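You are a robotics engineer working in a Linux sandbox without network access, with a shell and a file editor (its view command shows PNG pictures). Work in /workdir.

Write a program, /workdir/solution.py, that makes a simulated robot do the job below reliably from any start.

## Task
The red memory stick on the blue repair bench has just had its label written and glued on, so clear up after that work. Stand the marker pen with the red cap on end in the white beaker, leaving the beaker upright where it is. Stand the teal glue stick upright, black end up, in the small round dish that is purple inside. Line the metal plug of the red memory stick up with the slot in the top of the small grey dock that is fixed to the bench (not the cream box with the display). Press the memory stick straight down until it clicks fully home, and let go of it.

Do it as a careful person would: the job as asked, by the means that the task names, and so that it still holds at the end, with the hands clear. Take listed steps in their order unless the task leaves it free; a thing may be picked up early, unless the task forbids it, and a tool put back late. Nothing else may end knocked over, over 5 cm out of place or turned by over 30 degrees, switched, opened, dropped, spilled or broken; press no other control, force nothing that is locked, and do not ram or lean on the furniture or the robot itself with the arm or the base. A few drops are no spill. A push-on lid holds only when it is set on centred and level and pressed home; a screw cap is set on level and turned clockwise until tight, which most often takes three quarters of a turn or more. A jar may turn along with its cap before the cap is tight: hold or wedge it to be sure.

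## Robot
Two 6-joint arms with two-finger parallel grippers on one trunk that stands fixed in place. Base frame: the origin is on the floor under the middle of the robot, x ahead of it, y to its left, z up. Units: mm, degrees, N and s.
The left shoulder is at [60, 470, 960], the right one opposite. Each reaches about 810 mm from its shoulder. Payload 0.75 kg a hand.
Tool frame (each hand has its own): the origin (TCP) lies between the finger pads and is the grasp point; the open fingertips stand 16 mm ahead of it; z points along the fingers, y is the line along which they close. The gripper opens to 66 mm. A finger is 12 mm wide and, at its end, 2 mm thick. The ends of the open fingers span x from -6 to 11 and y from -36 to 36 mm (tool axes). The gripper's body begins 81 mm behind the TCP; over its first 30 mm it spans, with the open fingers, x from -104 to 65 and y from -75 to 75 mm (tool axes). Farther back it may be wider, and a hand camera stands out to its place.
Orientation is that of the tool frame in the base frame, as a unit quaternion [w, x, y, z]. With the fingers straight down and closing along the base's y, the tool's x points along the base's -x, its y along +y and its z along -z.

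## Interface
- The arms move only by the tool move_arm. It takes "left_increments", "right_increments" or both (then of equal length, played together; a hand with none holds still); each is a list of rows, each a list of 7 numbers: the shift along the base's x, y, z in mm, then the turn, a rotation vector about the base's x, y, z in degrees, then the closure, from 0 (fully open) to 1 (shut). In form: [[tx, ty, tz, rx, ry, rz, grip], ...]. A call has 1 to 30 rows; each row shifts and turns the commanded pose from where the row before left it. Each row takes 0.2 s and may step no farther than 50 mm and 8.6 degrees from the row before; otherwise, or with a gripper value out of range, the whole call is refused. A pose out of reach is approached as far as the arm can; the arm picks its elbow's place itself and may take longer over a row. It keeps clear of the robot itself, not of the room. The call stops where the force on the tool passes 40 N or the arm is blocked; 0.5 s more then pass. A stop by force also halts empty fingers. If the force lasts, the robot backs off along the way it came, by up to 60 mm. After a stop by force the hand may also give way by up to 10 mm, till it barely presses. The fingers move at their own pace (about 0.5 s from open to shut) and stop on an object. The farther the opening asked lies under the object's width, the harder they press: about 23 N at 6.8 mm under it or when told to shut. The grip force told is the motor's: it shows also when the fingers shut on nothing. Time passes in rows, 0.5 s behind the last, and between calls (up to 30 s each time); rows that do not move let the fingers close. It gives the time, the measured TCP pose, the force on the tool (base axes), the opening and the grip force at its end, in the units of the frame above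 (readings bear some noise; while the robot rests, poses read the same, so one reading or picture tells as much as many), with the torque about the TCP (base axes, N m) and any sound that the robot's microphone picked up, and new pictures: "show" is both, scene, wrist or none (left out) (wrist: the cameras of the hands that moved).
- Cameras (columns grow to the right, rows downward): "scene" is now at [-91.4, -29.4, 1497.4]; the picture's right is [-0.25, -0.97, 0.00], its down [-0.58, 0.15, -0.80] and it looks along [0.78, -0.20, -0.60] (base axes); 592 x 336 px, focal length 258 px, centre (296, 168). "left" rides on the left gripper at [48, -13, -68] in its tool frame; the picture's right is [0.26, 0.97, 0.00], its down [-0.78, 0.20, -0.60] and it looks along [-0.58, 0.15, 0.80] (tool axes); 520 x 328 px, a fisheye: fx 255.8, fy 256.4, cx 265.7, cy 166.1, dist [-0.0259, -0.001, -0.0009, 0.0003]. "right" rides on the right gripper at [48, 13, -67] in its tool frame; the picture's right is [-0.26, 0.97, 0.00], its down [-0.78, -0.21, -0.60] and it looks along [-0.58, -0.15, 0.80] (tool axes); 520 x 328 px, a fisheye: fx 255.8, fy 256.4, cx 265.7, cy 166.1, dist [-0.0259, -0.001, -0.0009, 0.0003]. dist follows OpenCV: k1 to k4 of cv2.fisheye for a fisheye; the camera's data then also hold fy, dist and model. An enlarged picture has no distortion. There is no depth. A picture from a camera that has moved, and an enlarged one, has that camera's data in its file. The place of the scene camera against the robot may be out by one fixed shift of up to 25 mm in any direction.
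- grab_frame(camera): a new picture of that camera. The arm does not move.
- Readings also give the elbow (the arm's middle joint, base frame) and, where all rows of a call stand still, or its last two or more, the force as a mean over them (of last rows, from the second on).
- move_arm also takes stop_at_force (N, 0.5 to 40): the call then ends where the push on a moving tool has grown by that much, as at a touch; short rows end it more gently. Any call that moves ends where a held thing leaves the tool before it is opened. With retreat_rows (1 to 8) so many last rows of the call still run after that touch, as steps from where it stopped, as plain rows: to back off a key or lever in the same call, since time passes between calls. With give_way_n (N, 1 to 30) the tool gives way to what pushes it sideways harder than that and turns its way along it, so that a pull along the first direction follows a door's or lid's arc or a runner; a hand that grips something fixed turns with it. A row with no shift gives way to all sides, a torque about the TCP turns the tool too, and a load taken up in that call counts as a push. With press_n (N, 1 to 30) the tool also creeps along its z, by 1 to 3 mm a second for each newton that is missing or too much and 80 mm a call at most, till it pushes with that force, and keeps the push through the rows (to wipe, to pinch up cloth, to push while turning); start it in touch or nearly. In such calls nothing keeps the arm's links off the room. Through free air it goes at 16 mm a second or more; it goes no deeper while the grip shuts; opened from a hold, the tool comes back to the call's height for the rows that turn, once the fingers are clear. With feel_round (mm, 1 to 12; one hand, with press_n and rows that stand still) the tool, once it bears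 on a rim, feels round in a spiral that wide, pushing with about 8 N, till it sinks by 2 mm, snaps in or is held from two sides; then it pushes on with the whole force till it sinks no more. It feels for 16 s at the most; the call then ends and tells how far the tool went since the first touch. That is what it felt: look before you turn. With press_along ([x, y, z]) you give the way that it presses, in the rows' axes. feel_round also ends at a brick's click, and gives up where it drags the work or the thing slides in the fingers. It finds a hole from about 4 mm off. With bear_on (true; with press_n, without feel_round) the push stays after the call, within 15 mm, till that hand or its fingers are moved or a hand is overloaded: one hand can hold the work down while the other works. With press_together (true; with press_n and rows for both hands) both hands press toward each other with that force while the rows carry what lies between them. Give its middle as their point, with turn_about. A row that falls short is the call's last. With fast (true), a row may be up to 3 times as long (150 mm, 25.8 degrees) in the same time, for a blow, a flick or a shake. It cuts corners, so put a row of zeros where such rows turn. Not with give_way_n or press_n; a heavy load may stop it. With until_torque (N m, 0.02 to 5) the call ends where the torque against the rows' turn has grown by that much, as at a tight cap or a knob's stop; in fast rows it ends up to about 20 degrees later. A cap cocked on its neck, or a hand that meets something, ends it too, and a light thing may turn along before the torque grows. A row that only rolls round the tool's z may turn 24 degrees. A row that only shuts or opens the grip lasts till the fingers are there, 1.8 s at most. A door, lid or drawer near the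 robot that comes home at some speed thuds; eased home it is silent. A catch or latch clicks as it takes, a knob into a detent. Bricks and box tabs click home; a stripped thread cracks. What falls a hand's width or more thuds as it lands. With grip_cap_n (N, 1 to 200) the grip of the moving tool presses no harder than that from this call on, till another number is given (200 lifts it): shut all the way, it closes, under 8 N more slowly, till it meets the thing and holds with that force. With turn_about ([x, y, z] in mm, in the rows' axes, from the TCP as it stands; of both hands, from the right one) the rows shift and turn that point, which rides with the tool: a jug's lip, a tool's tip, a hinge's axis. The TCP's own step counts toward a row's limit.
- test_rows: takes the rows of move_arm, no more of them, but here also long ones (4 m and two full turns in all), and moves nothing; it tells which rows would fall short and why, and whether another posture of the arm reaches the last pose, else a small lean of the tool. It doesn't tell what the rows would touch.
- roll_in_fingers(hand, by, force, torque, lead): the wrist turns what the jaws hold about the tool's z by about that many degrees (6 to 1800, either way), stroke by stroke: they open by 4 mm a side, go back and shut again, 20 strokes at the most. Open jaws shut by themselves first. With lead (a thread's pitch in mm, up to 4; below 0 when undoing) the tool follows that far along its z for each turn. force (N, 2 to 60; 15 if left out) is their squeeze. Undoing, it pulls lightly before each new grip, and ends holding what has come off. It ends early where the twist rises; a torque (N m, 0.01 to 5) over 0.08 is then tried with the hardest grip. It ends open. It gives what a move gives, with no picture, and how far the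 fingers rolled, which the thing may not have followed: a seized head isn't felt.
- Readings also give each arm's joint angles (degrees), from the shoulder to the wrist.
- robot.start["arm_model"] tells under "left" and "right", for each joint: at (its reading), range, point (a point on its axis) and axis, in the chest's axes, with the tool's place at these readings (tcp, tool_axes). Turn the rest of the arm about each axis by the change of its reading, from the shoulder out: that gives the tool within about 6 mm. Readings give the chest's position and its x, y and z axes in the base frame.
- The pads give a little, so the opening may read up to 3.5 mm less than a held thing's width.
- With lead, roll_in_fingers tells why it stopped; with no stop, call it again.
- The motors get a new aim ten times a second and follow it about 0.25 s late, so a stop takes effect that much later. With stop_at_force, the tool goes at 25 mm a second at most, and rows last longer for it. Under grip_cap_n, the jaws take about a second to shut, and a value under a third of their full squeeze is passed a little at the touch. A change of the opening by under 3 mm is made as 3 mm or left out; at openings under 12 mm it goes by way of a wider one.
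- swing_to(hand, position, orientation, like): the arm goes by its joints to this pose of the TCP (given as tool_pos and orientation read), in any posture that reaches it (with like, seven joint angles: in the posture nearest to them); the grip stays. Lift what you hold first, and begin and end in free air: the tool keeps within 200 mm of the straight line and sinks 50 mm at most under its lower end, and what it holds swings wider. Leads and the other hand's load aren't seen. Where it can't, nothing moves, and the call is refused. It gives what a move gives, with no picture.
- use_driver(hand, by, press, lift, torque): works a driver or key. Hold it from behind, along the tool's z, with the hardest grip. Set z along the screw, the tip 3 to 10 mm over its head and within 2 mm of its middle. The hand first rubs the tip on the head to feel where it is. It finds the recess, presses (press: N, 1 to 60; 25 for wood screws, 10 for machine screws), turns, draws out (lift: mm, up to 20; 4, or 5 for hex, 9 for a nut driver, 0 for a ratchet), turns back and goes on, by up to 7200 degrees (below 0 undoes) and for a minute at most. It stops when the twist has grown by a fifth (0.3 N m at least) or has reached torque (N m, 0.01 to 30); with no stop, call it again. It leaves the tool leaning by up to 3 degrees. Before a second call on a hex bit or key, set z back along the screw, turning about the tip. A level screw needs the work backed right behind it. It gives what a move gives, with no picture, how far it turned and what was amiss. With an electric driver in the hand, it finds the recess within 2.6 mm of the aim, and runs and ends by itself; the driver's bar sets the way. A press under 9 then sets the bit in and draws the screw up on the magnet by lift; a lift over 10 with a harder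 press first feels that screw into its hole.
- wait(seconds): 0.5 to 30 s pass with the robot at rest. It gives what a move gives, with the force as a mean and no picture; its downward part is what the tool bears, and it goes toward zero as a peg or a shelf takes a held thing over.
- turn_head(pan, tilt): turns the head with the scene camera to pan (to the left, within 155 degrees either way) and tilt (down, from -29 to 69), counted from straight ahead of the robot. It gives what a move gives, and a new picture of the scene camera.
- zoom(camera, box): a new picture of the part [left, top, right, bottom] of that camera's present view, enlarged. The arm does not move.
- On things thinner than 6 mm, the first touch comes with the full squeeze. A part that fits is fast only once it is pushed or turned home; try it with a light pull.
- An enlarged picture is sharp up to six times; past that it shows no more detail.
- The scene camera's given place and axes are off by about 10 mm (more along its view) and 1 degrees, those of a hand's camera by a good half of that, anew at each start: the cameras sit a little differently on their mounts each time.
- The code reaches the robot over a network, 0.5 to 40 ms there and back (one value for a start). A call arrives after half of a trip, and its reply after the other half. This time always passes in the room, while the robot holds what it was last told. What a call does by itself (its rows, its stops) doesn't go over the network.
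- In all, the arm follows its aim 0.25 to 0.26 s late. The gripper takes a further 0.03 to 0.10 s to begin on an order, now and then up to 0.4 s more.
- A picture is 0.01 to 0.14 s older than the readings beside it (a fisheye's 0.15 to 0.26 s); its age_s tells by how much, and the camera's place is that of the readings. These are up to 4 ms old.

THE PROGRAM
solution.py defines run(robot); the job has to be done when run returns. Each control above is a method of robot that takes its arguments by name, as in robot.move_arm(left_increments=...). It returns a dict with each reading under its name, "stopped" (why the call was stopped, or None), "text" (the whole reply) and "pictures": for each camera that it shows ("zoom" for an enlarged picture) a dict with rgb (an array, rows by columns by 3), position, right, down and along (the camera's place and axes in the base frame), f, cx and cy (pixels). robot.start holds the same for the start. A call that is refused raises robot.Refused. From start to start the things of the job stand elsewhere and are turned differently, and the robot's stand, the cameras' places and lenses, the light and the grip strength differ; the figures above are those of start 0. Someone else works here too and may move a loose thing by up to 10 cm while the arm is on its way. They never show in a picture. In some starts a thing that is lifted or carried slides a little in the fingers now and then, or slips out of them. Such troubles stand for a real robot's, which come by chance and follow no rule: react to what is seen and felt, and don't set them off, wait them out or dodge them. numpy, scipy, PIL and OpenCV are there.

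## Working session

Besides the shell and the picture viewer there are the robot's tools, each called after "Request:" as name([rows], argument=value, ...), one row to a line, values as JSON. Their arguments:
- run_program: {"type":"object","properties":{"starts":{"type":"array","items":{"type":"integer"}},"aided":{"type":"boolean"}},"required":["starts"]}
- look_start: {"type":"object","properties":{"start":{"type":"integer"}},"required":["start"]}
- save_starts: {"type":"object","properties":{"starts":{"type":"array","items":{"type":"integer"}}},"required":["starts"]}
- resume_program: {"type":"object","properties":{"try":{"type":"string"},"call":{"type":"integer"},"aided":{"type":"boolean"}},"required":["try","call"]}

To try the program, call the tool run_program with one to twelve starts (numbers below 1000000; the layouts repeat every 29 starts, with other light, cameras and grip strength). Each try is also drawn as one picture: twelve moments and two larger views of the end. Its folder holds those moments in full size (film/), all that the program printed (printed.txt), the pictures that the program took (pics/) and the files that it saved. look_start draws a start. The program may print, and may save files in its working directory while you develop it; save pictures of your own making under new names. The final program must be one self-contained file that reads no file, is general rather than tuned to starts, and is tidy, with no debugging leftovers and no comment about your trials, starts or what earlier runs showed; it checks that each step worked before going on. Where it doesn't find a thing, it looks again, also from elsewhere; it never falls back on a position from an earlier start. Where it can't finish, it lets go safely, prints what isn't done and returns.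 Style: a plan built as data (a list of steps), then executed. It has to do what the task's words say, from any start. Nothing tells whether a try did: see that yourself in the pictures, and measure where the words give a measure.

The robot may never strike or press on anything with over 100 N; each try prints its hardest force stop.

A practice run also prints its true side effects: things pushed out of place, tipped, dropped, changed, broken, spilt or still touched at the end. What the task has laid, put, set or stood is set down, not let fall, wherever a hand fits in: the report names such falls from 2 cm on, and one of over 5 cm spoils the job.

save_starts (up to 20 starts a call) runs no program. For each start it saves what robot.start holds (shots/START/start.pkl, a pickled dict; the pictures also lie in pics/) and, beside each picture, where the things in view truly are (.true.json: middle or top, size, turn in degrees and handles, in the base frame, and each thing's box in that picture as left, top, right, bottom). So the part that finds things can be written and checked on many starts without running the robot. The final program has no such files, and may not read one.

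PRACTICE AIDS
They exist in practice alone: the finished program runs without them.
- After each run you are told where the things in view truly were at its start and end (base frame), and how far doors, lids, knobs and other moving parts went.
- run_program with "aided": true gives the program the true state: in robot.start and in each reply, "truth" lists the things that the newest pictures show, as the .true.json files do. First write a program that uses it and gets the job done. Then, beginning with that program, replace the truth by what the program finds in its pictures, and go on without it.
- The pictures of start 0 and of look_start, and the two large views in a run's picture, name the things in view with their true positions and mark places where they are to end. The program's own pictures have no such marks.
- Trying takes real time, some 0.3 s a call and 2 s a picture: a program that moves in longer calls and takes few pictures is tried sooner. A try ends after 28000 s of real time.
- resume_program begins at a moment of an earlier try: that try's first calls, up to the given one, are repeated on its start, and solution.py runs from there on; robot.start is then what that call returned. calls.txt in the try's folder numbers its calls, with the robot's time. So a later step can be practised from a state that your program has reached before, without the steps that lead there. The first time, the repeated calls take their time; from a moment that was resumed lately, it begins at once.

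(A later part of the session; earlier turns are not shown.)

```bash
cd /workdir; cat src/g_plan.py src/h_moves.py
```

```text
# ---------------------------------------------------------------- planning

APPROACH = 40.0   # from where the fingers go straight at a thing
LIFT = 45.0
BEST_EASE = 2.0
FAIR_MERIT = 2.2   # of picking and seating together; under it the thing is better moved first

Grip = namedtuple("Grip", "arm hold opening merit")   # hold: the thing's pose in the tool frame
Seat = namedtuple("Seat", "entry final merit")        # poses of the thing, against its target


def backed(T, distance):
    return T @ pose((0, 0, -distance))


def room(shop, T, opening, ignore=(), load=None):
    """The hand's distance, with the points of its load, from the bench and the things on it."""
    tips, rest = hand_points(round(opening))
    rest = carry(T, rest if load is None else np.vstack([rest, load]))
    points = np.vstack([carry(T, tips), rest])
    return min([rest[:, 2].min() - BENCH_TOP, FAR] + [thing.distance(points) for thing in shop.standing(*ignore)])


def ease(shop, arm, poses, opening, ignore=()):
    """How comfortably a hand takes these poses: None if it cannot, else up to BEST_EASE."""
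    postures = list(itertools.takewhile(lambda q: joint_room(q) > 1, map(arm.posture, poses)))
    if len(postures) < len(poses):
        return None
    spaces = list(itertools.takewhile(lambda space: space > 3, (room(shop, T, opening, ignore) for T in poses)))
    if len(spaces) < len(poses):
        return None
    stretch = max(0, STRETCHED - min(q[2] for q in postures)) / 90
    return (BEST_EASE - np.exp(-min(map(joint_room, postures)) / 6) - np.exp(-(min(spaces) - 3) / 7)
            - stretch - (max(abs(q[3]) for q in postures) / 170) ** 2)


def route(shop, arm, goal):
    """The postures of a way to a goal that keeps off things, and keeps a load low and over the bench.

    It is sought by A* among detours, upward and inward, from the even way between the joint angles.
    """
    load = carry(arm.hold, arm.held.points) if arm.held else None
    even = [arm.q] + by_joints(arm.q, goal)
    ends = [(T, room(shop, T, arm.opening, load=load)) for T in map(arm.corrected, (arm.q, goal))]
    ceiling = max(wrist_height(arm.name, q) for q in [arm.parked] + even) + 5
    middle = shop.things["box"].pose[:3, 3] if arm.held else None

    @lru_cache(maxsize=None)
    def posture(k, up, inward):
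        q = posture(k, 0, inward - 1) if inward else even[k]
        if inward:
            way = 20 * unit((middle - arm.corrected(q)[:3, 3]) * [1, 1, 0])
            q = q + np.r_[np.linalg.solve(levers(arm.name, q)[:3].T, way), 0, 0, 0]
        return q - [0, 2 * up, 0, 0, 0, 0]

    def toll(q):
        if min(joint_room(q), 3) < min(*map(joint_room, (arm.q, goal)), 3) or wrist_height(arm.name, q) > ceiling:
            return 1000.0
        T = arm.corrected(q)
        wanted = min(arm.berth, *(space + 0.2 * gap(T, end)[0] for end, space in ends))
        cramped = max(0, wanted - room(shop, T, arm.opening, load=load)) ** 2
        if load is None:
            return cramped
        place = (T @ arm.hold)[:3, 3]
        exposed = np.exp(-shop.margin(place) / max(0.5 * (place[2] - BENCH_TOP), 15))
        return cramped + 12 * exposed + (max(0, STRETCHED - q[2]) / 8) ** 2

    last, tolls, seen = (len(even) - 1, 0, 0), {}, set()
    queue = [(0.0, 0.0, [(0, 0, 0)])]
    while queue[0][2][-1] != last:
        _, cost, way = heapq.heappop(queue)
        if way[-1] in seen:
            continue
        seen.add(way[-1])
        for step in itertools.product((0, 1), (-1, 0, 1), (-1, 0, 1) if arm.held else (0,)):
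            k, up, inward = node = tuple(np.add(way[-1], step))
            if k < len(even) and -8 <= up <= 15 and 0 <= inward <= 5 and node not in seen:
                if node not in tolls:
                    tolls[node] = toll(posture(*node))
                onward = cost + 1 + 0.2 * np.abs(step[1:]).sum() + tolls[node]
                heapq.heappush(queue, (onward + max(last[0] - k, abs(up), inward), onward, way + [node]))
    path = np.array([posture(*node) for node in queue[0][2]])
    return [*((path[:-2] + 2 * path[1:-1] + path[2:]) / 4), goal]


def grip_poses(thing, stations):
    """Tool poses in which the fingers can close on a resting thing, at stations along its axis.

    Each comes with the angle by which the hand is rolled about a lying thing to gain reach.
    """
    middle, axis = thing.pose[:3, 3], thing.pose[:3, 2]
    if abs(axis[2]) > 0.9:
        turns = range(0, 360, 15 if thing.round else 180)
        for turn, tilt, station in itertools.product(turns, (35, 45, 55, 65), stations):
            yield backed(pose(middle + axis * station, leaning(heading(thing.pose[:3, 1]) + turn, tilt)), 5), 0
        return
    rolls = [roll for roll in range(-28, 29, 7) if abs(roll) <= thing.most_roll]
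    half = np.ptp(carry(thing.pose, thing.corners) @ np.cross(axis, UP)) / 2
    for way, tilt, spin, roll, station in itertools.product((1, -1), range(0, 51, 5), (0, 180), rolls, stations):
        R = rot(*(roll * axis)) @ leaning(heading(way * axis), tilt, spin)
        height = BENCH_TOP + 0.3 + np.abs(R[2]) @ [4.9, half + 1.7, FINGER_TIP]
        yield backed(pose(middle + axis * station, R), (height - middle[2]) / abs(R[2, 2])), abs(roll)


def pick_ease(shop, arm, thing, T, opening):
    return ease(shop, arm, [T, raised(T, LIFT), backed(T, APPROACH)], opening, [thing])


def grips(shop, arms, thing, stations, side=0):
    """The ways in which the arms can pick a thing up, the best first.

    With side 1 or -1 the thing must reach out towards the hand camera or away from it.
    """
    found = []
    for arm, (T, roll) in itertools.product(arms, grip_poses(thing, stations)):
        hold = inv(T) @ thing.pose
        if side * hold[0, 3] < 0 or joint_room(arm.posture(T)) < 1:
            continue
        loss = (roll / thing.most_roll) ** 1.5 + sum(
            0.4 for tried in thing.tried if tried.arm is arm and gap(tried.hold, hold)[1] < 9)
        for play, tightness in ((16, 0.0), (9, 0.25)):
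            opening = thing.across(hold) + play
            merit = pick_ease(shop, arm, thing, T, opening)
            if merit is not None:
                found.append(Grip(arm, hold, opening, merit - loss - tightness))
                break
    return sorted(found, key=lambda grip: -grip.merit)


def seats(shop, step, arm, hold):
    """The ways in which an arm can stand a thing that it holds so in the step's target."""
    thing, target = shop.things[step.thing], shop.things[step.into]
    flip = rot(x=180.0 * (inv(hold)[2, 3] < 0 and step.either_end))
    for yaw, lean in itertools.product(step.yaws, step.leans):
        R = rot(z=yaw) @ flip
        R = rot(*(lean * R @ hold[1, :3])) @ R
        up = R[:, 2] * np.sign(R[2, 2])
        final = pose(thing.length / 6 * up * [1, 1, 0] + UP * (step.floor - (thing.corners @ R[2]).min()), R)
        entry = shifted(final, up * step.depth - unit(R @ hold[2, :3] * [1, 1, 0]) * step.standoff)
        merit = ease(shop, arm, [target.pose @ T @ inv(hold) for T in (final, entry)], thing.across(hold) + 10, [thing])
        if merit is not None:
            yield Seat(entry, final, merit - 0.3 * abs(lean) / max(*step.leans, 1))


def best_way(shop, step, arms, known):
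    """The best grip that both picks the step's thing up and seats it, or None.

    known keeps how well each kind of hold can be seated.
    """
    best = None
    for grip in grips(shop, arms, shop.things[step.thing], step.stations, step.side):
        if best and grip.merit + BEST_EASE < best.merit + 0.1:
            break
        tool = inv(grip.hold)
        kind = (grip.arm.name, *np.round(tool[2] / [0.05, 0.05, 0.05, 6]), *np.round(tool[0, :3], 1) * (len(step.yaws) < 3))
        if kind not in known:
            known[kind] = max((seat.merit for seat in seats(shop, step, grip.arm, grip.hold)), default=None)
        if known[kind] is not None and (best is None or grip.merit + known[kind] > best.merit):
            best = grip._replace(merit=grip.merit + known[kind])
    return best


def spots(shop, thing):
    """Poses in which a thing could rest, the same side up, on bare parts of the bench, in mixed order."""
    margin = cv2.distanceTransform(shop.bare, cv2.DIST_L2, 3) * GRID
    places = bench_grid(BENCH_TOP)[::4, ::4][margin[::4, ::4] > 25]
    ways = [(place, yaw) for place in places for yaw in range(0, 360, 20)
            if np.linalg.norm(place - thing.pose[:3, 3]) < 260]
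    for k in np.random.default_rng(0).permutation(len(ways)):
        T = thing.resting(ways[k][0], rot(z=ways[k][1]) @ thing.pose[:3, :3])
        points = carry(T, thing.points)
        if (sample(margin, (points[None, :, :2] - WORK_AREA[0]) / GRID).min() > 12
                and all(other.distance(points) > 20 for other in shop.standing(thing))):
            yield T


def better_place(shop, step):
    """A grip, and a pose to set the step's thing down in with it, from which the step can be done."""
    thing = shop.things[step.thing]
    ways, now, known, found = grips(shop, shop.arms.values(), thing, step.stations), thing.pose, {}, []
    for T in itertools.islice(spots(shop, thing), 120):
        eases = ((grip, pick_ease(shop, grip.arm, thing, T @ inv(grip.hold), grip.opening)) for grip in ways[:150])
        grip, merit = next(((grip, merit) for grip, merit in eases if (merit or 0) > 1), (None, None))
        if grip:
            thing.pose = T
            onward = best_way(shop, step, shop.arms.values(), known)
            thing.pose = now
            found += [(grip.merit + merit + onward.merit, grip, T)] if onward and onward.merit > FAIR_MERIT else []
        if len(found) >= 5:
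            break
    return max(found, key=lambda item: item[0], default=(0, None, None))[1:]


# ------------------------------------------------------------------- moves


def travel(shop, arm, goal):
    arm.follow(route(shop, arm, goal))


def look_at(shop, arm, point, axes, distances):
    """Points an open hand at a point, turned as nearly as it can like axes, and takes its bearings."""
    hinge = unit(np.cross(point - shoulder(arm.name), UP))
    for spare, lean, distance in itertools.product((15, 0), range(0, 61, 10), distances):
        R = rot(*(lean * hinge)) @ axes
        T = pose(point - R @ [-0.15, 0, 1] * distance, R)
        if joint_room(arm.posture(T)) > spare and room(shop, T, FULL_OPENING) >= arm.berth:
            if arm.opening < FULL_OPENING - 3:
                arm.set_opening(FULL_OPENING)
            travel(shop, arm, arm.posture(T))
            shop.take_bearings(arm)
            return
    raise Trouble(f"the {arm.name} hand cannot get a look at the bench there")


def look_over(shop, grip, thing):
    """Brings a hand near a thing, and makes sure that nothing has been moved meanwhile."""
    look_at(shop, grip.arm, thing.pose[:3, 3], (thing.pose @ inv(grip.hold))[:3, :3], (130, 100, 170, 220))
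    for other in shop.standing(thing):
        if not other.fixed and not other.inside and other.pose[2, 3] > BENCH_TOP + 30:
            shop.find(other)
    shop.sight(grip.arm, thing)


def check_hold(shop, arm):
    """Makes sure that the thing is still between the fingers, and finds how it sits there."""
    if not arm.holding():
        raise Trouble(f"the {arm.held.name} is not between the fingers")
    shop.inspect_hold(arm)


def pick(shop, grip, thing):
    """Takes a thing between the fingers and lifts it."""
    arm = grip.arm
    arm.set_opening(grip.opening)
    travel(shop, arm, arm.posture(backed(thing.pose @ inv(grip.hold), APPROACH)))
    shop.sight(arm, thing)
    arm.settle(backed(thing.pose @ inv(grip.hold), 0.4 * APPROACH), 1.5, 2)
    shop.sight(arm, thing)
    arm.line(backed(thing.pose @ inv(grip.hold), 3))
    arm.set_opening(thing.across(grip.hold) + 4)
    arm.settle(thing.pose @ inv(grip.hold), 1.0, 2)
    arm.set_opening(0)
    hold = inv(arm.pose) @ thing.pose
    arm.held, arm.hold = thing, shifted(hold, [0, -hold[1, 3], 0])
    thing.inside, thing.clicked = None, False
    arm.line(raised(arm.pose, LIFT))
    check_hold(shop, arm)


def let_go(shop, arm):
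    """Opens the fingers a little and draws them back from the thing."""
    thing = arm.held
    thing.pose, arm.held = arm.pose @ arm.hold, None
    arm.set_opening(thing.across(arm.hold) + 12)
    T = arm.pose
    ways = [[between(T, far, s) for s in (0.15, 0.3, 0.5, 0.75, 1)]
            for far in (raised(backed(T, back), up) for back, up in ((55, 0), (40, 25), (20, 45), (0, 55)))]
    way = max(ways, key=lambda poses: sum(room(shop, P, arm.opening, [thing]) for P in poses)
              + 30 * min(0, joint_room(arm.posture(poses[-1]))))
    arm.line(way[-1])


def lower(shop, arm, T):
    """Lowers the held thing into a pose, makes up for any sliding in the fingers, and lets go."""
    for _ in range(3):
        hold = arm.hold
        arm.settle(T @ inv(hold), 2.0, 2)
        check_hold(shop, arm)
        if max(gap(hold, arm.hold)) < 4:
            break
    let_go(shop, arm)


def set_down(shop, arm, T):
    """Sets the held thing down on the bench in a resting pose."""
    travel(shop, arm, arm.posture(raised(T, LIFT) @ inv(arm.hold)))
    check_hold(shop, arm)
    lower(shop, arm, raised(T, -1.5))


def best_seat(shop, step, arm):
    seat = max(seats(shop, step, arm, arm.hold), key=lambda seat: seat.merit, default=None)
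    if seat is None:
        raise Trouble(f"the {arm.held.name} cannot be brought to its place as it is held")
    return seat


def bring_over(shop, step, arm):
    """Carries the held thing to just above the step's target. Returns the seat to lower it into."""
    target = shop.things[step.into]
    for _ in range(3):
        seat = best_seat(shop, step, arm)
        aim = target.pose @ seat.entry @ inv(arm.hold)
        travel(shop, arm, arm.posture(raised(aim, 8)))
        check_hold(shop, arm)
        if not target.fixed:
            shop.watch(arm, target)
        if np.all(np.less(gap(aim, target.pose @ seat.entry @ inv(arm.hold)), (20, 7))):
            return seat
    raise Trouble(f"the {arm.held.name} does not come to rest above the {target.name}")


def sink_in(shop, step, arm):
    """Lowers the held thing through the mouth of the step's target to its floor, and lets go."""
    thing, target = arm.held, shop.things[step.into]
    seat = bring_over(shop, step, arm)
    arm.settle(target.pose @ seat.entry @ inv(arm.hold), 2.5, 2)
    arm.settle(target.pose @ seat.final @ inv(arm.hold), 2.0, 2)
    thing.inside = target
    let_go(shop, arm)


def stand_on(shop, step, arm):
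    """Sets the held thing down on the step's target, so that it stands by itself."""
    target = shop.things[step.into]
    seat = bring_over(shop, step, arm)
    arm.settle(target.pose @ seat.entry @ inv(arm.hold), 2.5, 2)
    lower(shop, arm, target.pose @ seat.final)
```

```bash
cd /workdir; cat src/i_plug.py src/x_check.py src/y_steps.py src/z_run.py; cat dev/dbg.py dev/fault.py dev/sum.sh dev/vs.py
```

```text
def plug_offset(shop, arm, home, doubt):
    """From one close view, corrects the arm's pose and its hold. Returns the plug's way from home.

    doubt is how far, in mm, the arm may be from where it is thought to be.
    """
    stick, dock = arm.held, shop.things["dock"]
    both = np.vstack([carry(arm.pose @ arm.hold, stick.corners), carry(dock.pose, dock.corners)])
    view = shop.picture(arm.name, both, 3)
    guesses = [raised(dock.pose, share * doubt) for share in (0, -0.3, 0.3, -0.6, 0.6)]
    T, like = locate(dock.parts, guesses, view, doubt, 2.5, doubt * np.repeat([0.7, 0.2], 3),
                     shop.blockers(arm.name, dock))
    if like > SEEN:
        arm.truly_at(dock.pose @ inv(T) @ arm.pose)
        view.camera = dock.pose @ inv(T) @ view.camera
    if shop.inspect_hold(arm, view) < SEEN or like < SEEN and doubt > 10:
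        raise Trouble("the hand camera does not show the plug and the slot clearly")
    tip = [0, 0, -stick.length / 2]
    return carry(arm.pose @ arm.hold, tip) - carry(home, tip)


def press_home(arm, home):
    """Pushes the held stick straight down, harder step by step, then eases off to a light push."""
    slack, trim = arm.command - arm.q, np.zeros(3)
    level = home @ inv(arm.hold)
    arm.sounds.clear()
    for force in range(3, 31, 3):
        clicked, off = arm.clicked, arm.pose[:3, 3] - level[:3, 3]
        trim -= 0.7 * off * [1, 1, 0]
        q = arm.posture(shifted(level, trim + UP * off[2]))
        arm.send([q + slack + strain(arm.name, q, -force * UP)] * 3)
        if clicked or off[2] < -5:
            break
    light = arm.q - arm.lag - PLAY / 2 + strain(arm.name, arm.q, -7 * UP)
    arm.send([arm.command + (light - arm.command) * share for share in (0.3, 0.6, 1, 1)])


def plug_in(shop, step, arm):
    """Lines the held stick's plug up with the dock's slot, presses it home and lets go."""
    stick, dock = arm.held, shop.things[step.into]
    seat = bring_over(shop, step, arm)
    home = dock.pose @ seat.final
    arm.line(dock.pose @ seat.entry @ inv(arm.hold))
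    plug_offset(shop, arm, home, 16)
    for _ in range(4):
        for height, doubt in ((14, 7), (8.5, 4), (8.5, 4), (8.5, 4), (8.5, 4)):
            arm.settle(raised(home, height) @ inv(arm.hold), height / 10, 2)
            offset = plug_offset(shop, arm, home, doubt)
            if np.hypot(*offset[:2]) < 1.2 and offset[2] < 11:
                break
        arm.line(raised(home, 0.5) @ inv(arm.hold), 2.0, free=False)
        if plug_offset(shop, arm, home, 1.5)[2] < 4.5:
            press_home(arm, home)
            if arm.clicked:
                let_go(shop, arm)
                stick.pose, stick.inside, stick.clicked = home, dock, arm.clicked
                return
        arm.line(raised(arm.pose, 12), 3.0)
        check_hold(shop, arm)
    raise Trouble("the memory stick does not click home")


# ------------------------------------------------------------------ checks


def pen_in_beaker(shop, pen, beaker, camera):
    """Whether a red end of the pen shows in the mouth of the beaker."""
    mouth = carry(beaker.pose, turned((42, 45), (54, 80), sides=16))
    view = shop.picture(camera, mouth, 15)
    region = cv2.fillConvexPoly(np.zeros_like(view.mask("red")), cv2.convexHull(np.int32(view.project(mouth))), 1)
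    if (view.mask("red") * region).sum() * view.pixel_size(mouth[0]) ** 2 < 40:
        return False
    pen.pose = raised(beaker.pose, 12)
    return True


def glue_in_dish(shop, glue, dish, camera):
    """Whether the glue stick is seen upright, black end up, inside the rim of the dish."""
    T, like = shop.confirm(glue, camera, raised(glue.resting(dish.pose[:3, 3], np.eye(3)), 3), 22.0)
    if like < SEEN or np.linalg.norm(T[:2, 3] - dish.pose[:2, 3]) > 21:
        return False
    glue.pose = T
    return True


def stick_in_dock(shop, stick, dock, camera):
    """Whether the memory stick is seen standing in the slot of the dock."""
    home = raised(dock.pose, SLOT_FLOOR + stick.length / 2)
    T, like = shop.confirm(stick, camera, home, 4.0, (3, 3, 1, 2, 2, 2))
    if like < SEEN or gap(T, home)[0] > 6:
        return False
    stick.pose = home
    return True


# -------------------------------------------------------------------- plan

# A step takes a thing and stands it in a target, by place; check tells whether it is seen there.
#   clicks: whether it must also have clicked home
#   stations: where the fingers may take the thing, along its axis from its middle
#   side: whether the held thing reaches towards the hand camera (1) or away from it (-1)
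#   either_end, yaws, leans: how the thing may be turned in the target
#   floor: where its lower end comes to, from the target's middle
#   depth, standoff: how far above that, and how far back, it is first held for a look
Step = namedtuple("Step", "words thing into place check clicks stations side either_end yaws leans "
                          "floor depth standoff")

PLAN = [
    Step("stand the marker pen in the beaker", "pen", "beaker", sink_in, pen_in_beaker, clicks=False,
         stations=(-56, -47, 47, 54), side=-1, either_end=True, yaws=range(0, 360, 15),
         leans=(0, -8, 8, -16, 16), floor=-50.0, depth=130.0, standoff=0.0),
    Step("stand the glue stick in the dish", "glue", "dish", stand_on, glue_in_dish, clicks=False,
         stations=(7, 18), side=1, either_end=False, yaws=range(0, 360, 15),
         leans=(0, -4, 4), floor=-3.5, depth=30.0, standoff=0.0),
    Step("press the memory stick into the dock", "stick", "dock", plug_in, stick_in_dock, clicks=True,
         stations=(12,), side=1, either_end=False, yaws=(0, 180),
         leans=(0,), floor=SLOT_FLOOR, depth=18.0, standoff=30.0),
]
TRIES = 7   # for each step
DONE, OPEN, UNSEEN = "done", "open", "unseen"
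def clear_hands(shop):
    """Sets down whatever a hand still holds, and takes both hands off the bench."""
    for arm in shop.arms.values():
        thing = arm.held
        if arm.holding():
            shop.inspect_hold(arm)
            arm.line(raised(arm.pose, 15))
            free = itertools.chain([thing.pose] * shop.vacant(thing, thing.pose), spots(shop, thing))
            set_down(shop, arm, next((T for T in free if pick_ease(
                shop, arm, thing, raised(T, 3) @ inv(arm.hold), arm.opening + 12) is not None), thing.pose))
        arm.held = None
        if np.abs(arm.q - arm.parked).max() > 5:
            if room(shop, arm.pose, arm.opening) < 10:
                arm.line(raised(backed(arm.pose, 25), 15))
            travel(shop, arm, arm.parked)


def viewpoints(shop):
    """Cameras to look with, one after another: the head as it is, the head turned, then each hand."""
    yield "scene"
    known = [thing.pose[:3, 3] for thing in shop.standing()]
    middle = np.mean(known, axis=0) if known else np.r_[WORK_AREA.mean(0), BENCH_TOP]
    ray = middle - shop.head_given[:3, 3]
    for aside in (0, -20, 20):
        shop.turn_head(heading(ray) + aside, angle(ray, UP) - 90)
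        yield "scene"
    for arm in shop.arms.values() if known else ():
        point = middle + 0.2 * (shoulder(arm.name) - middle) * [1, 1, 0]
        look_at(shop, arm, point, leaning(heading(point - shoulder(arm.name)), 5), (220, 170, 270))
        yield arm.name
        travel(shop, arm, arm.parked)


def assess(shop, step, camera, found):
    """What one camera tells about a step. found collects the targets that have been seen afresh."""
    thing, target = shop.things[step.thing], shop.things[step.into]
    if not (target in found or shop.find(target, camera)
            or not thing.inside and shop.find(thing, camera) and shop.find(target, camera)):
        return UNSEEN
    found.add(target)
    thing.inside = target if thing.pose is not None and step.check(shop, thing, target, camera) else None
    if thing.inside:
        return DONE if thing.clicked == step.clicks else OPEN
    return OPEN if shop.find(thing, camera) else UNSEEN


def review(shop, wanted):
    """Looks at the whole job afresh, from elsewhere too while one of the wanted steps is unseen."""
    states, found = dict.fromkeys(PLAN, UNSEEN), set()
    for camera in viewpoints(shop):
        states.update({step: assess(shop, step, camera, found) for step in PLAN if states[step] == UNSEEN})
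        if all(states[step] != UNSEEN for step in wanted):
            break
    clear_hands(shop)
    return states


def carry_out(shop, step):
    """Does one step. Where its thing lies awkwardly, it is first set down in a better place."""
    thing = shop.things[step.thing]
    shop.map_bench()
    grip = best_way(shop, step, shop.arms.values(), {})
    if not thing.inside and (grip is None or grip.merit < FAIR_MERIT):
        way, spot = better_place(shop, step)
        if way:
            thing.tried.append(way)
            look_over(shop, way, thing)
            pick(shop, way, thing)
            set_down(shop, way.arm, spot)
            thing.tried.clear()
            clear_hands(shop)
            shop.find(thing)
            grip = best_way(shop, step, shop.arms.values(), {})
    if grip is None:
        raise Trouble(f"no hand can take the {thing.name} so as to {step.words}")
    try:
        look_over(shop, grip, thing)
        grip = best_way(shop, step, [grip.arm], {}) or grip
    finally:
        thing.tried.append(grip)
    pick(shop, grip, thing)
    step.place(shop, step, grip.arm)


def run(robot):
    shop = Workshop(robot)
    tries, states = dict.fromkeys(PLAN, TRIES), dict.fromkeys(PLAN, UNSEEN)
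    for _ in range(TRIES * len(PLAN) + 5):
        try:
            clear_hands(shop)
            wanted = [step for step in PLAN if tries[step] > 0]
            states = review(shop, wanted)
            step = next((step for step in wanted if states[step] != DONE), None)
            if step is None:
                break
            tries[step] -= 1 if states[step] == OPEN else 4
            if states[step] == UNSEEN:
                raise Trouble(f"the things are not seen that it takes to {step.words}")
            carry_out(shop, step)
        except (Trouble, robot.Refused) as trouble:
            print(f"Trouble: {trouble}")
    for step, state in states.items():
        print(f"{'Done' if state == DONE else 'Not done'}: {step.words}")

# ======================= dev logging (not part of the program)
import time,pickle,os,functools,traceback
np.set_printoptions(suppress=True,precision=1,linewidth=170)
_log=None; _depth=[0]; _S={}; _n=[0]
def P(*a):
    global _log
    if _log is None: _log=open('log.txt','w')
    print(' '*_depth[0]+' '.join(str(round(x,2)) if isinstance(x,float) else str(x) for x in a),file=_log,flush=True)
_NAMES={'marker pen':'pen','rinsing beaker':'beaker','bed glue dauber':'glue','glue dish':'dish','memory stick':'stick','memory stick dock':'dock'}
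def _nm(x):
    if isinstance(x,(Thing,Arm)): return x.name
    if isinstance(x,str): return x
    if isinstance(x,Grip):
        T=inv(x.hold); return 'grip(%s m%.2f op%.0f at%s z%s x%s)'%(x.arm.name,x.merit,x.opening,T[:3,3],np.round(T[:3,2],2).tolist(),np.round(T[:3,0],2).tolist())
    if hasattr(x,'words'): return x.thing
def _wrap(owner,name,after=None,quiet=False):
    f=owner[name] if isinstance(owner,dict) else getattr(owner,name)
    @functools.wraps(f)
    def g(*a,**k):
        if not quiet: P(name,*[n for n in map(_nm,a) if n],'#%d'%_S.get('calls',0))
        _depth[0]+=1; t=time.process_time()
        try:
            r=f(*a,**k)
            if after: after(r,*a,**k)
            if time.process_time()-t>3 and name in('best_way','travel','best_seat','find','candidates'): P('cpu',time.process_time()-t)
            return r
        except Trouble as e:
            if not getattr(e,'told',0): P('TROUBLE',e); e.told=1
            raise
        finally: _depth[0]-=1
    if isinstance(owner,dict): owner[name]=g
    else: setattr(owner,name,g)
def _draw(view,items,name):
    im=np.ascontiguousarray((255*(view.rgb[:,:,::-1]/255)**.7).astype(np.uint8))
    for parts,T,col in items:
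        e=outline(parts,T,view,6*view.pixel_size(T[:3,3]))[0]
        for u in view.project(carry(T,e.point)).clip(-1e4,1e4): cv2.circle(im,(int(round(u[0]*8)),int(round(u[1]*8))),6,col,-1,cv2.LINE_AA,3)
    _n[0]+=1; cv2.putText(im,'%d %s'%(_n[0],name),(4,14),0,.5,(0,255,255),1)
    cv2.imwrite('v%03d.jpg'%_n[0],im,[1,90]); return _n[0]
def _after_locate(r,parts,guesses,view,*a,**k):
    T,like=r; G=guesses[0]
    n=_draw(view,[(parts,G,(255,128,0))]+([(parts,T,(0,255,0))] if T is not None else []),'%s %.2f'%(parts[0].colour,like))
    if parts[0].colour=='grey' or a[2][1]<1 or like<.75 and like>.4:
        pk=lambda p:(p.colour,p.corners)
        pickle.dump(dict(png=cv2.imencode('.png',view.rgb.astype(np.uint8))[1],camera=view.camera,focal=view.focal,centre=view.centre,dist=view.dist,parts=[pk(p) for p in parts],guesses=guesses,args=a[:3],blockers=[(pk(p),B) for p,B in a[3]],T=T,like=like,truth=_truth(None)),open('v%03d.pkl'%n,'wb'))
    P('locate v%03d'%n,parts[0].colour,len(parts),'like',float(like),*(('d',T[:3,3]-G[:3,3],rotvec(T[:3,:3]@G[:3,:3].T)) if T is not None else ()))
def _after_line(r,arm,T,*a,**k): P('line err',arm.pose[:3,3]-T[:3,3],rotvec(arm.pose[:3,:3]@T[:3,:3].T),'op',arm.opening,'F',np.array(arm.reply[arm.name+'_force']),'jr %.0f'%joint_room(arm.q))
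def _after_bear(r,shop,arm,*a,**k): P('bias',arm.errors)
def _truth(shop):
    tr=_S.get('truth',{})
    return {k:(np.array(v['centre']),v.get('yaw'),v.get('tilt')) for k,v in tr.items()}
class _Spy:
    def __init__(s,robot): s.r=robot; s.start=robot.start; s.Refused=robot.Refused; s._see(robot.start)
    def _see(s,rep):
        for t in rep.get('truth') or []:
            if t['name'] in _NAMES: _S.setdefault('truth',{})[_NAMES[t['name']]]=t
    def __getattr__(s,n):
        def call(**k):
            rep=getattr(s.r,n)(**k); _S['calls']=_S.get('calls',0)+1; s._see(rep)
            for l in rep['text'].split('\n'):
                if any(w in l for w in ('sound','click','thud','heard','stopped','short')): P('TEXT',l[:300])
            return rep
        return call
def _after_hold(r,shop,arm,*a,**k):
    T=inv(arm.hold); P('hold: tool at',T[:3,3],'z',np.round(T[:3,2],2).tolist(),'op',arm.opening,'est',(arm.pose@arm.hold)[:3,3],'true',_truth(shop).get([k for k,v in shop.things.items() if v is arm.held][0]))
def _after_survey(r,shop,t,*a,**k):
    P('found' if r else 'UNSEEN',None if t.pose is None else (t.pose[:3,3],np.round(t.pose[:3,2],2).tolist()),_truth(shop).get([k for k,v in shop.things.items() if v is t][0]))
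_G=globals()
_wrap(_G,'locate',_after_locate,True); _wrap(Arm,'line',_after_line,True); _wrap(Workshop,'take_bearings',_after_bear); _wrap(Workshop,'sight'); _wrap(Workshop,'inspect_hold',_after_hold); _wrap(Workshop,'find',_after_survey); _wrap(Workshop,'turn_head')
_wrap(_G,'best_way',lambda r,*a,**k:P('->',_nm(r)))
_wrap(_G,'best_seat',lambda r,shop,step,arm:P('-> m%.2f'%r.merit,'tool z',np.round((shop.things[step.into].pose@r.final@inv(arm.hold))[:3,2],2).tolist(),'x',np.round((shop.things[step.into].pose@r.final@inv(arm.hold))[:3,0],2).tolist()))
_wrap(_G,'travel',lambda r,shop,arm,goal:P('q',arm.q,'err',arm.q-goal,'op',arm.opening))
for _f in ('clear_hands','look_again','look_at','set_down','look_over','pick','let_go','sink_in','stand_on','plug_in','relocate','recover','carry_out','bring_over','line_up','press_home','lower'):
    if _f in _G: _wrap(_G,_f)
_wrap(Workshop,'watch')
_wrap(_G,'plug_offset',lambda r,*a:P('offset',r))
_send=Arm.send
def _s(arm,commands,**k):
    _send(arm,commands,**k)
    if _S.get('press'): P('push at',arm.pose[:3,3],'F',np.array(arm.reply[arm.name+'_force']),_truth(None).get('stick'))
Arm.send=_s
_press=press_home
def press_home(*a):
    _S['press']=1
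    try: return _press(*a)
    finally: _S['press']=0
_wrap(_G,'review',lambda r,*a:P('STATES',list(r.values())))
_lk=likeness
_cal=Workshop.calibrate
def _c(shop,arm,view):
    got=[]
    _G['likeness']=lambda *a:got.append(_lk(*a)) or got[-1]
    try: _cal(shop,arm,view)
    finally: _G['likeness']=_lk; P('calib',[round(g.like,2) for g in got],None if arm.mount is None else (arm.mount[:3,3],rotvec(arm.mount[:3,:3])))
Workshop.calibrate=_c
_co=carry_out
def carry_out(shop,step,*a):
    if not os.path.exists('start.pkl'): pickle.dump(shop.robot.start,open('start.pkl','wb'))
    _dump(shop,'st%d.pkl'%_S['calls']); return _co(shop,step,*a)
_wrap(_G,'better_place',lambda r,*a:P('->',_nm(r[0]),None if r[1] is None else (r[1][:3,3],heading(r[1][:3,2]))))
_run=run
def run(robot):
    try: _run(_Spy(robot))
    except Exception: P(traceback.format_exc()); raise
    finally: P('END calls',_S.get('calls'),'cpu',time.process_time(),'stick',_truth(None).get('stick'))
def _dump(shop,name):
    key={id(t):k for k,t in shop.things.items()}
    pickle.dump(dict(arms={n:{k:(key.get(id(v)) if k=='held' else v) for k,v in a.__dict__.items() if k not in('robot','reply')} for n,a in shop.arms.items()},
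        things={k:(t.pose,key.get(id(t.inside))) for k,t in shop.things.items()},shop={k:v for k,v in shop.__dict__.items() if k in('head_fix','head_given')}),open(name,'wb'))
def _restore(robot,start,path):
    now=robot.start; robot.start=pickle.load(open('/workdir/shots/%d/start.pkl'%start,'rb')) if os.path.exists('/workdir/shots/%d/start.pkl'%start) else pickle.load(open(os.path.dirname(path)+'/start.pkl','rb'))
    shop=Workshop(robot); s=pickle.load(open(path,'rb'))
    for n,d in s['arms'].items():
        a=shop.arms[n]; a.__dict__.update(d); a.held=shop.things.get(a.held)
        if n+'_tool_pos' in now: a.read(now)
    for k,(T,i) in s['things'].items(): shop.things[k].pose=T; shop.things[k].inside=shop.things.get(i)
    shop.__dict__.update(s['shop']); return shop

# ======================= dev fault injection (not part of the program)
_dropped=set(); _follow=Arm.follow; _bring=bring_over; _rng=None
WHICH=('glue stick','memory stick')
def bring_over(shop,step,arm):
    global _rng
    if _rng is None: _rng=np.random.default_rng(int(abs(shop.things['beaker'].pose[0,3]*1000)))
    if arm.held.name in WHICH and arm.held.name not in _dropped:
        _dropped.add(arm.held.name)
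        seat=best_seat(shop,step,arm); aim=shop.things[step.into].pose@seat.entry@inv(arm.hold)
        path=route(shop,arm,arm.posture(raised(aim,8))); n=1+int(len(path)*_rng.uniform(.1,.95))
        arm.follow(path[:n])
        if arm.held.name=='glue stick':
            G=arm.pose@arm.hold; c=G[:3,3]; arm.line(pose(c)@pose(R=rot(*(_rng.choice([-1,1])*14*arm.pose[:3,1])))@pose(-c)@arm.pose)
        P('INJECT drop',arm.held.name,(arm.pose@arm.hold)[:3,3])
        arm.set_opening(arm.opening+14); arm.set_opening(0); arm.set_opening(0)
        raise Trouble('injected drop')
    return _bring(shop,step,arm)
#!/bin/bash
for d in /workdir/runs/$1*; do echo "== $(basename $d) $(grep END $d/log.txt) $(grep -c '^carry_out' $d/log.txt) rounds, $(grep -c 'better_place' $d/log.txt) reloc"; grep -E "TROUBLE|TEXT|Error|cpu [1-9][0-9]" $d/log.txt | grep -v "END\|heard: snap" | cut -c1-170; grep -v "^Trouble" $d/printed.txt | grep -v "^Done"; done
import sys,cv2,numpy as np
d=sys.argv[1]; import glob
d=sorted(glob.glob('/workdir/runs/'+d+'*'))[-1] if not d.startswith('/') else d
ims=[cv2.imread(f'{d}/v{int(n):03d}.jpg') for n in sys.argv[2:]]
cols=min(3,len(ims)) if len(ims)!=4 else 2
h=max(i.shape[0] for i in ims); w=max(i.shape[1] for i in ims); g=[]
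for i in ims:
    c=np.zeros((h,w,3),np.uint8); c[:i.shape[0],:i.shape[1]]=i; g.append(c)
while len(g)%cols: g.append(np.zeros_like(g[0]))
cv2.imwrite('/tmp/a.png',np.vstack([np.hstack(g[i:i+cols]) for i in range(0,len(g),cols)]))
```

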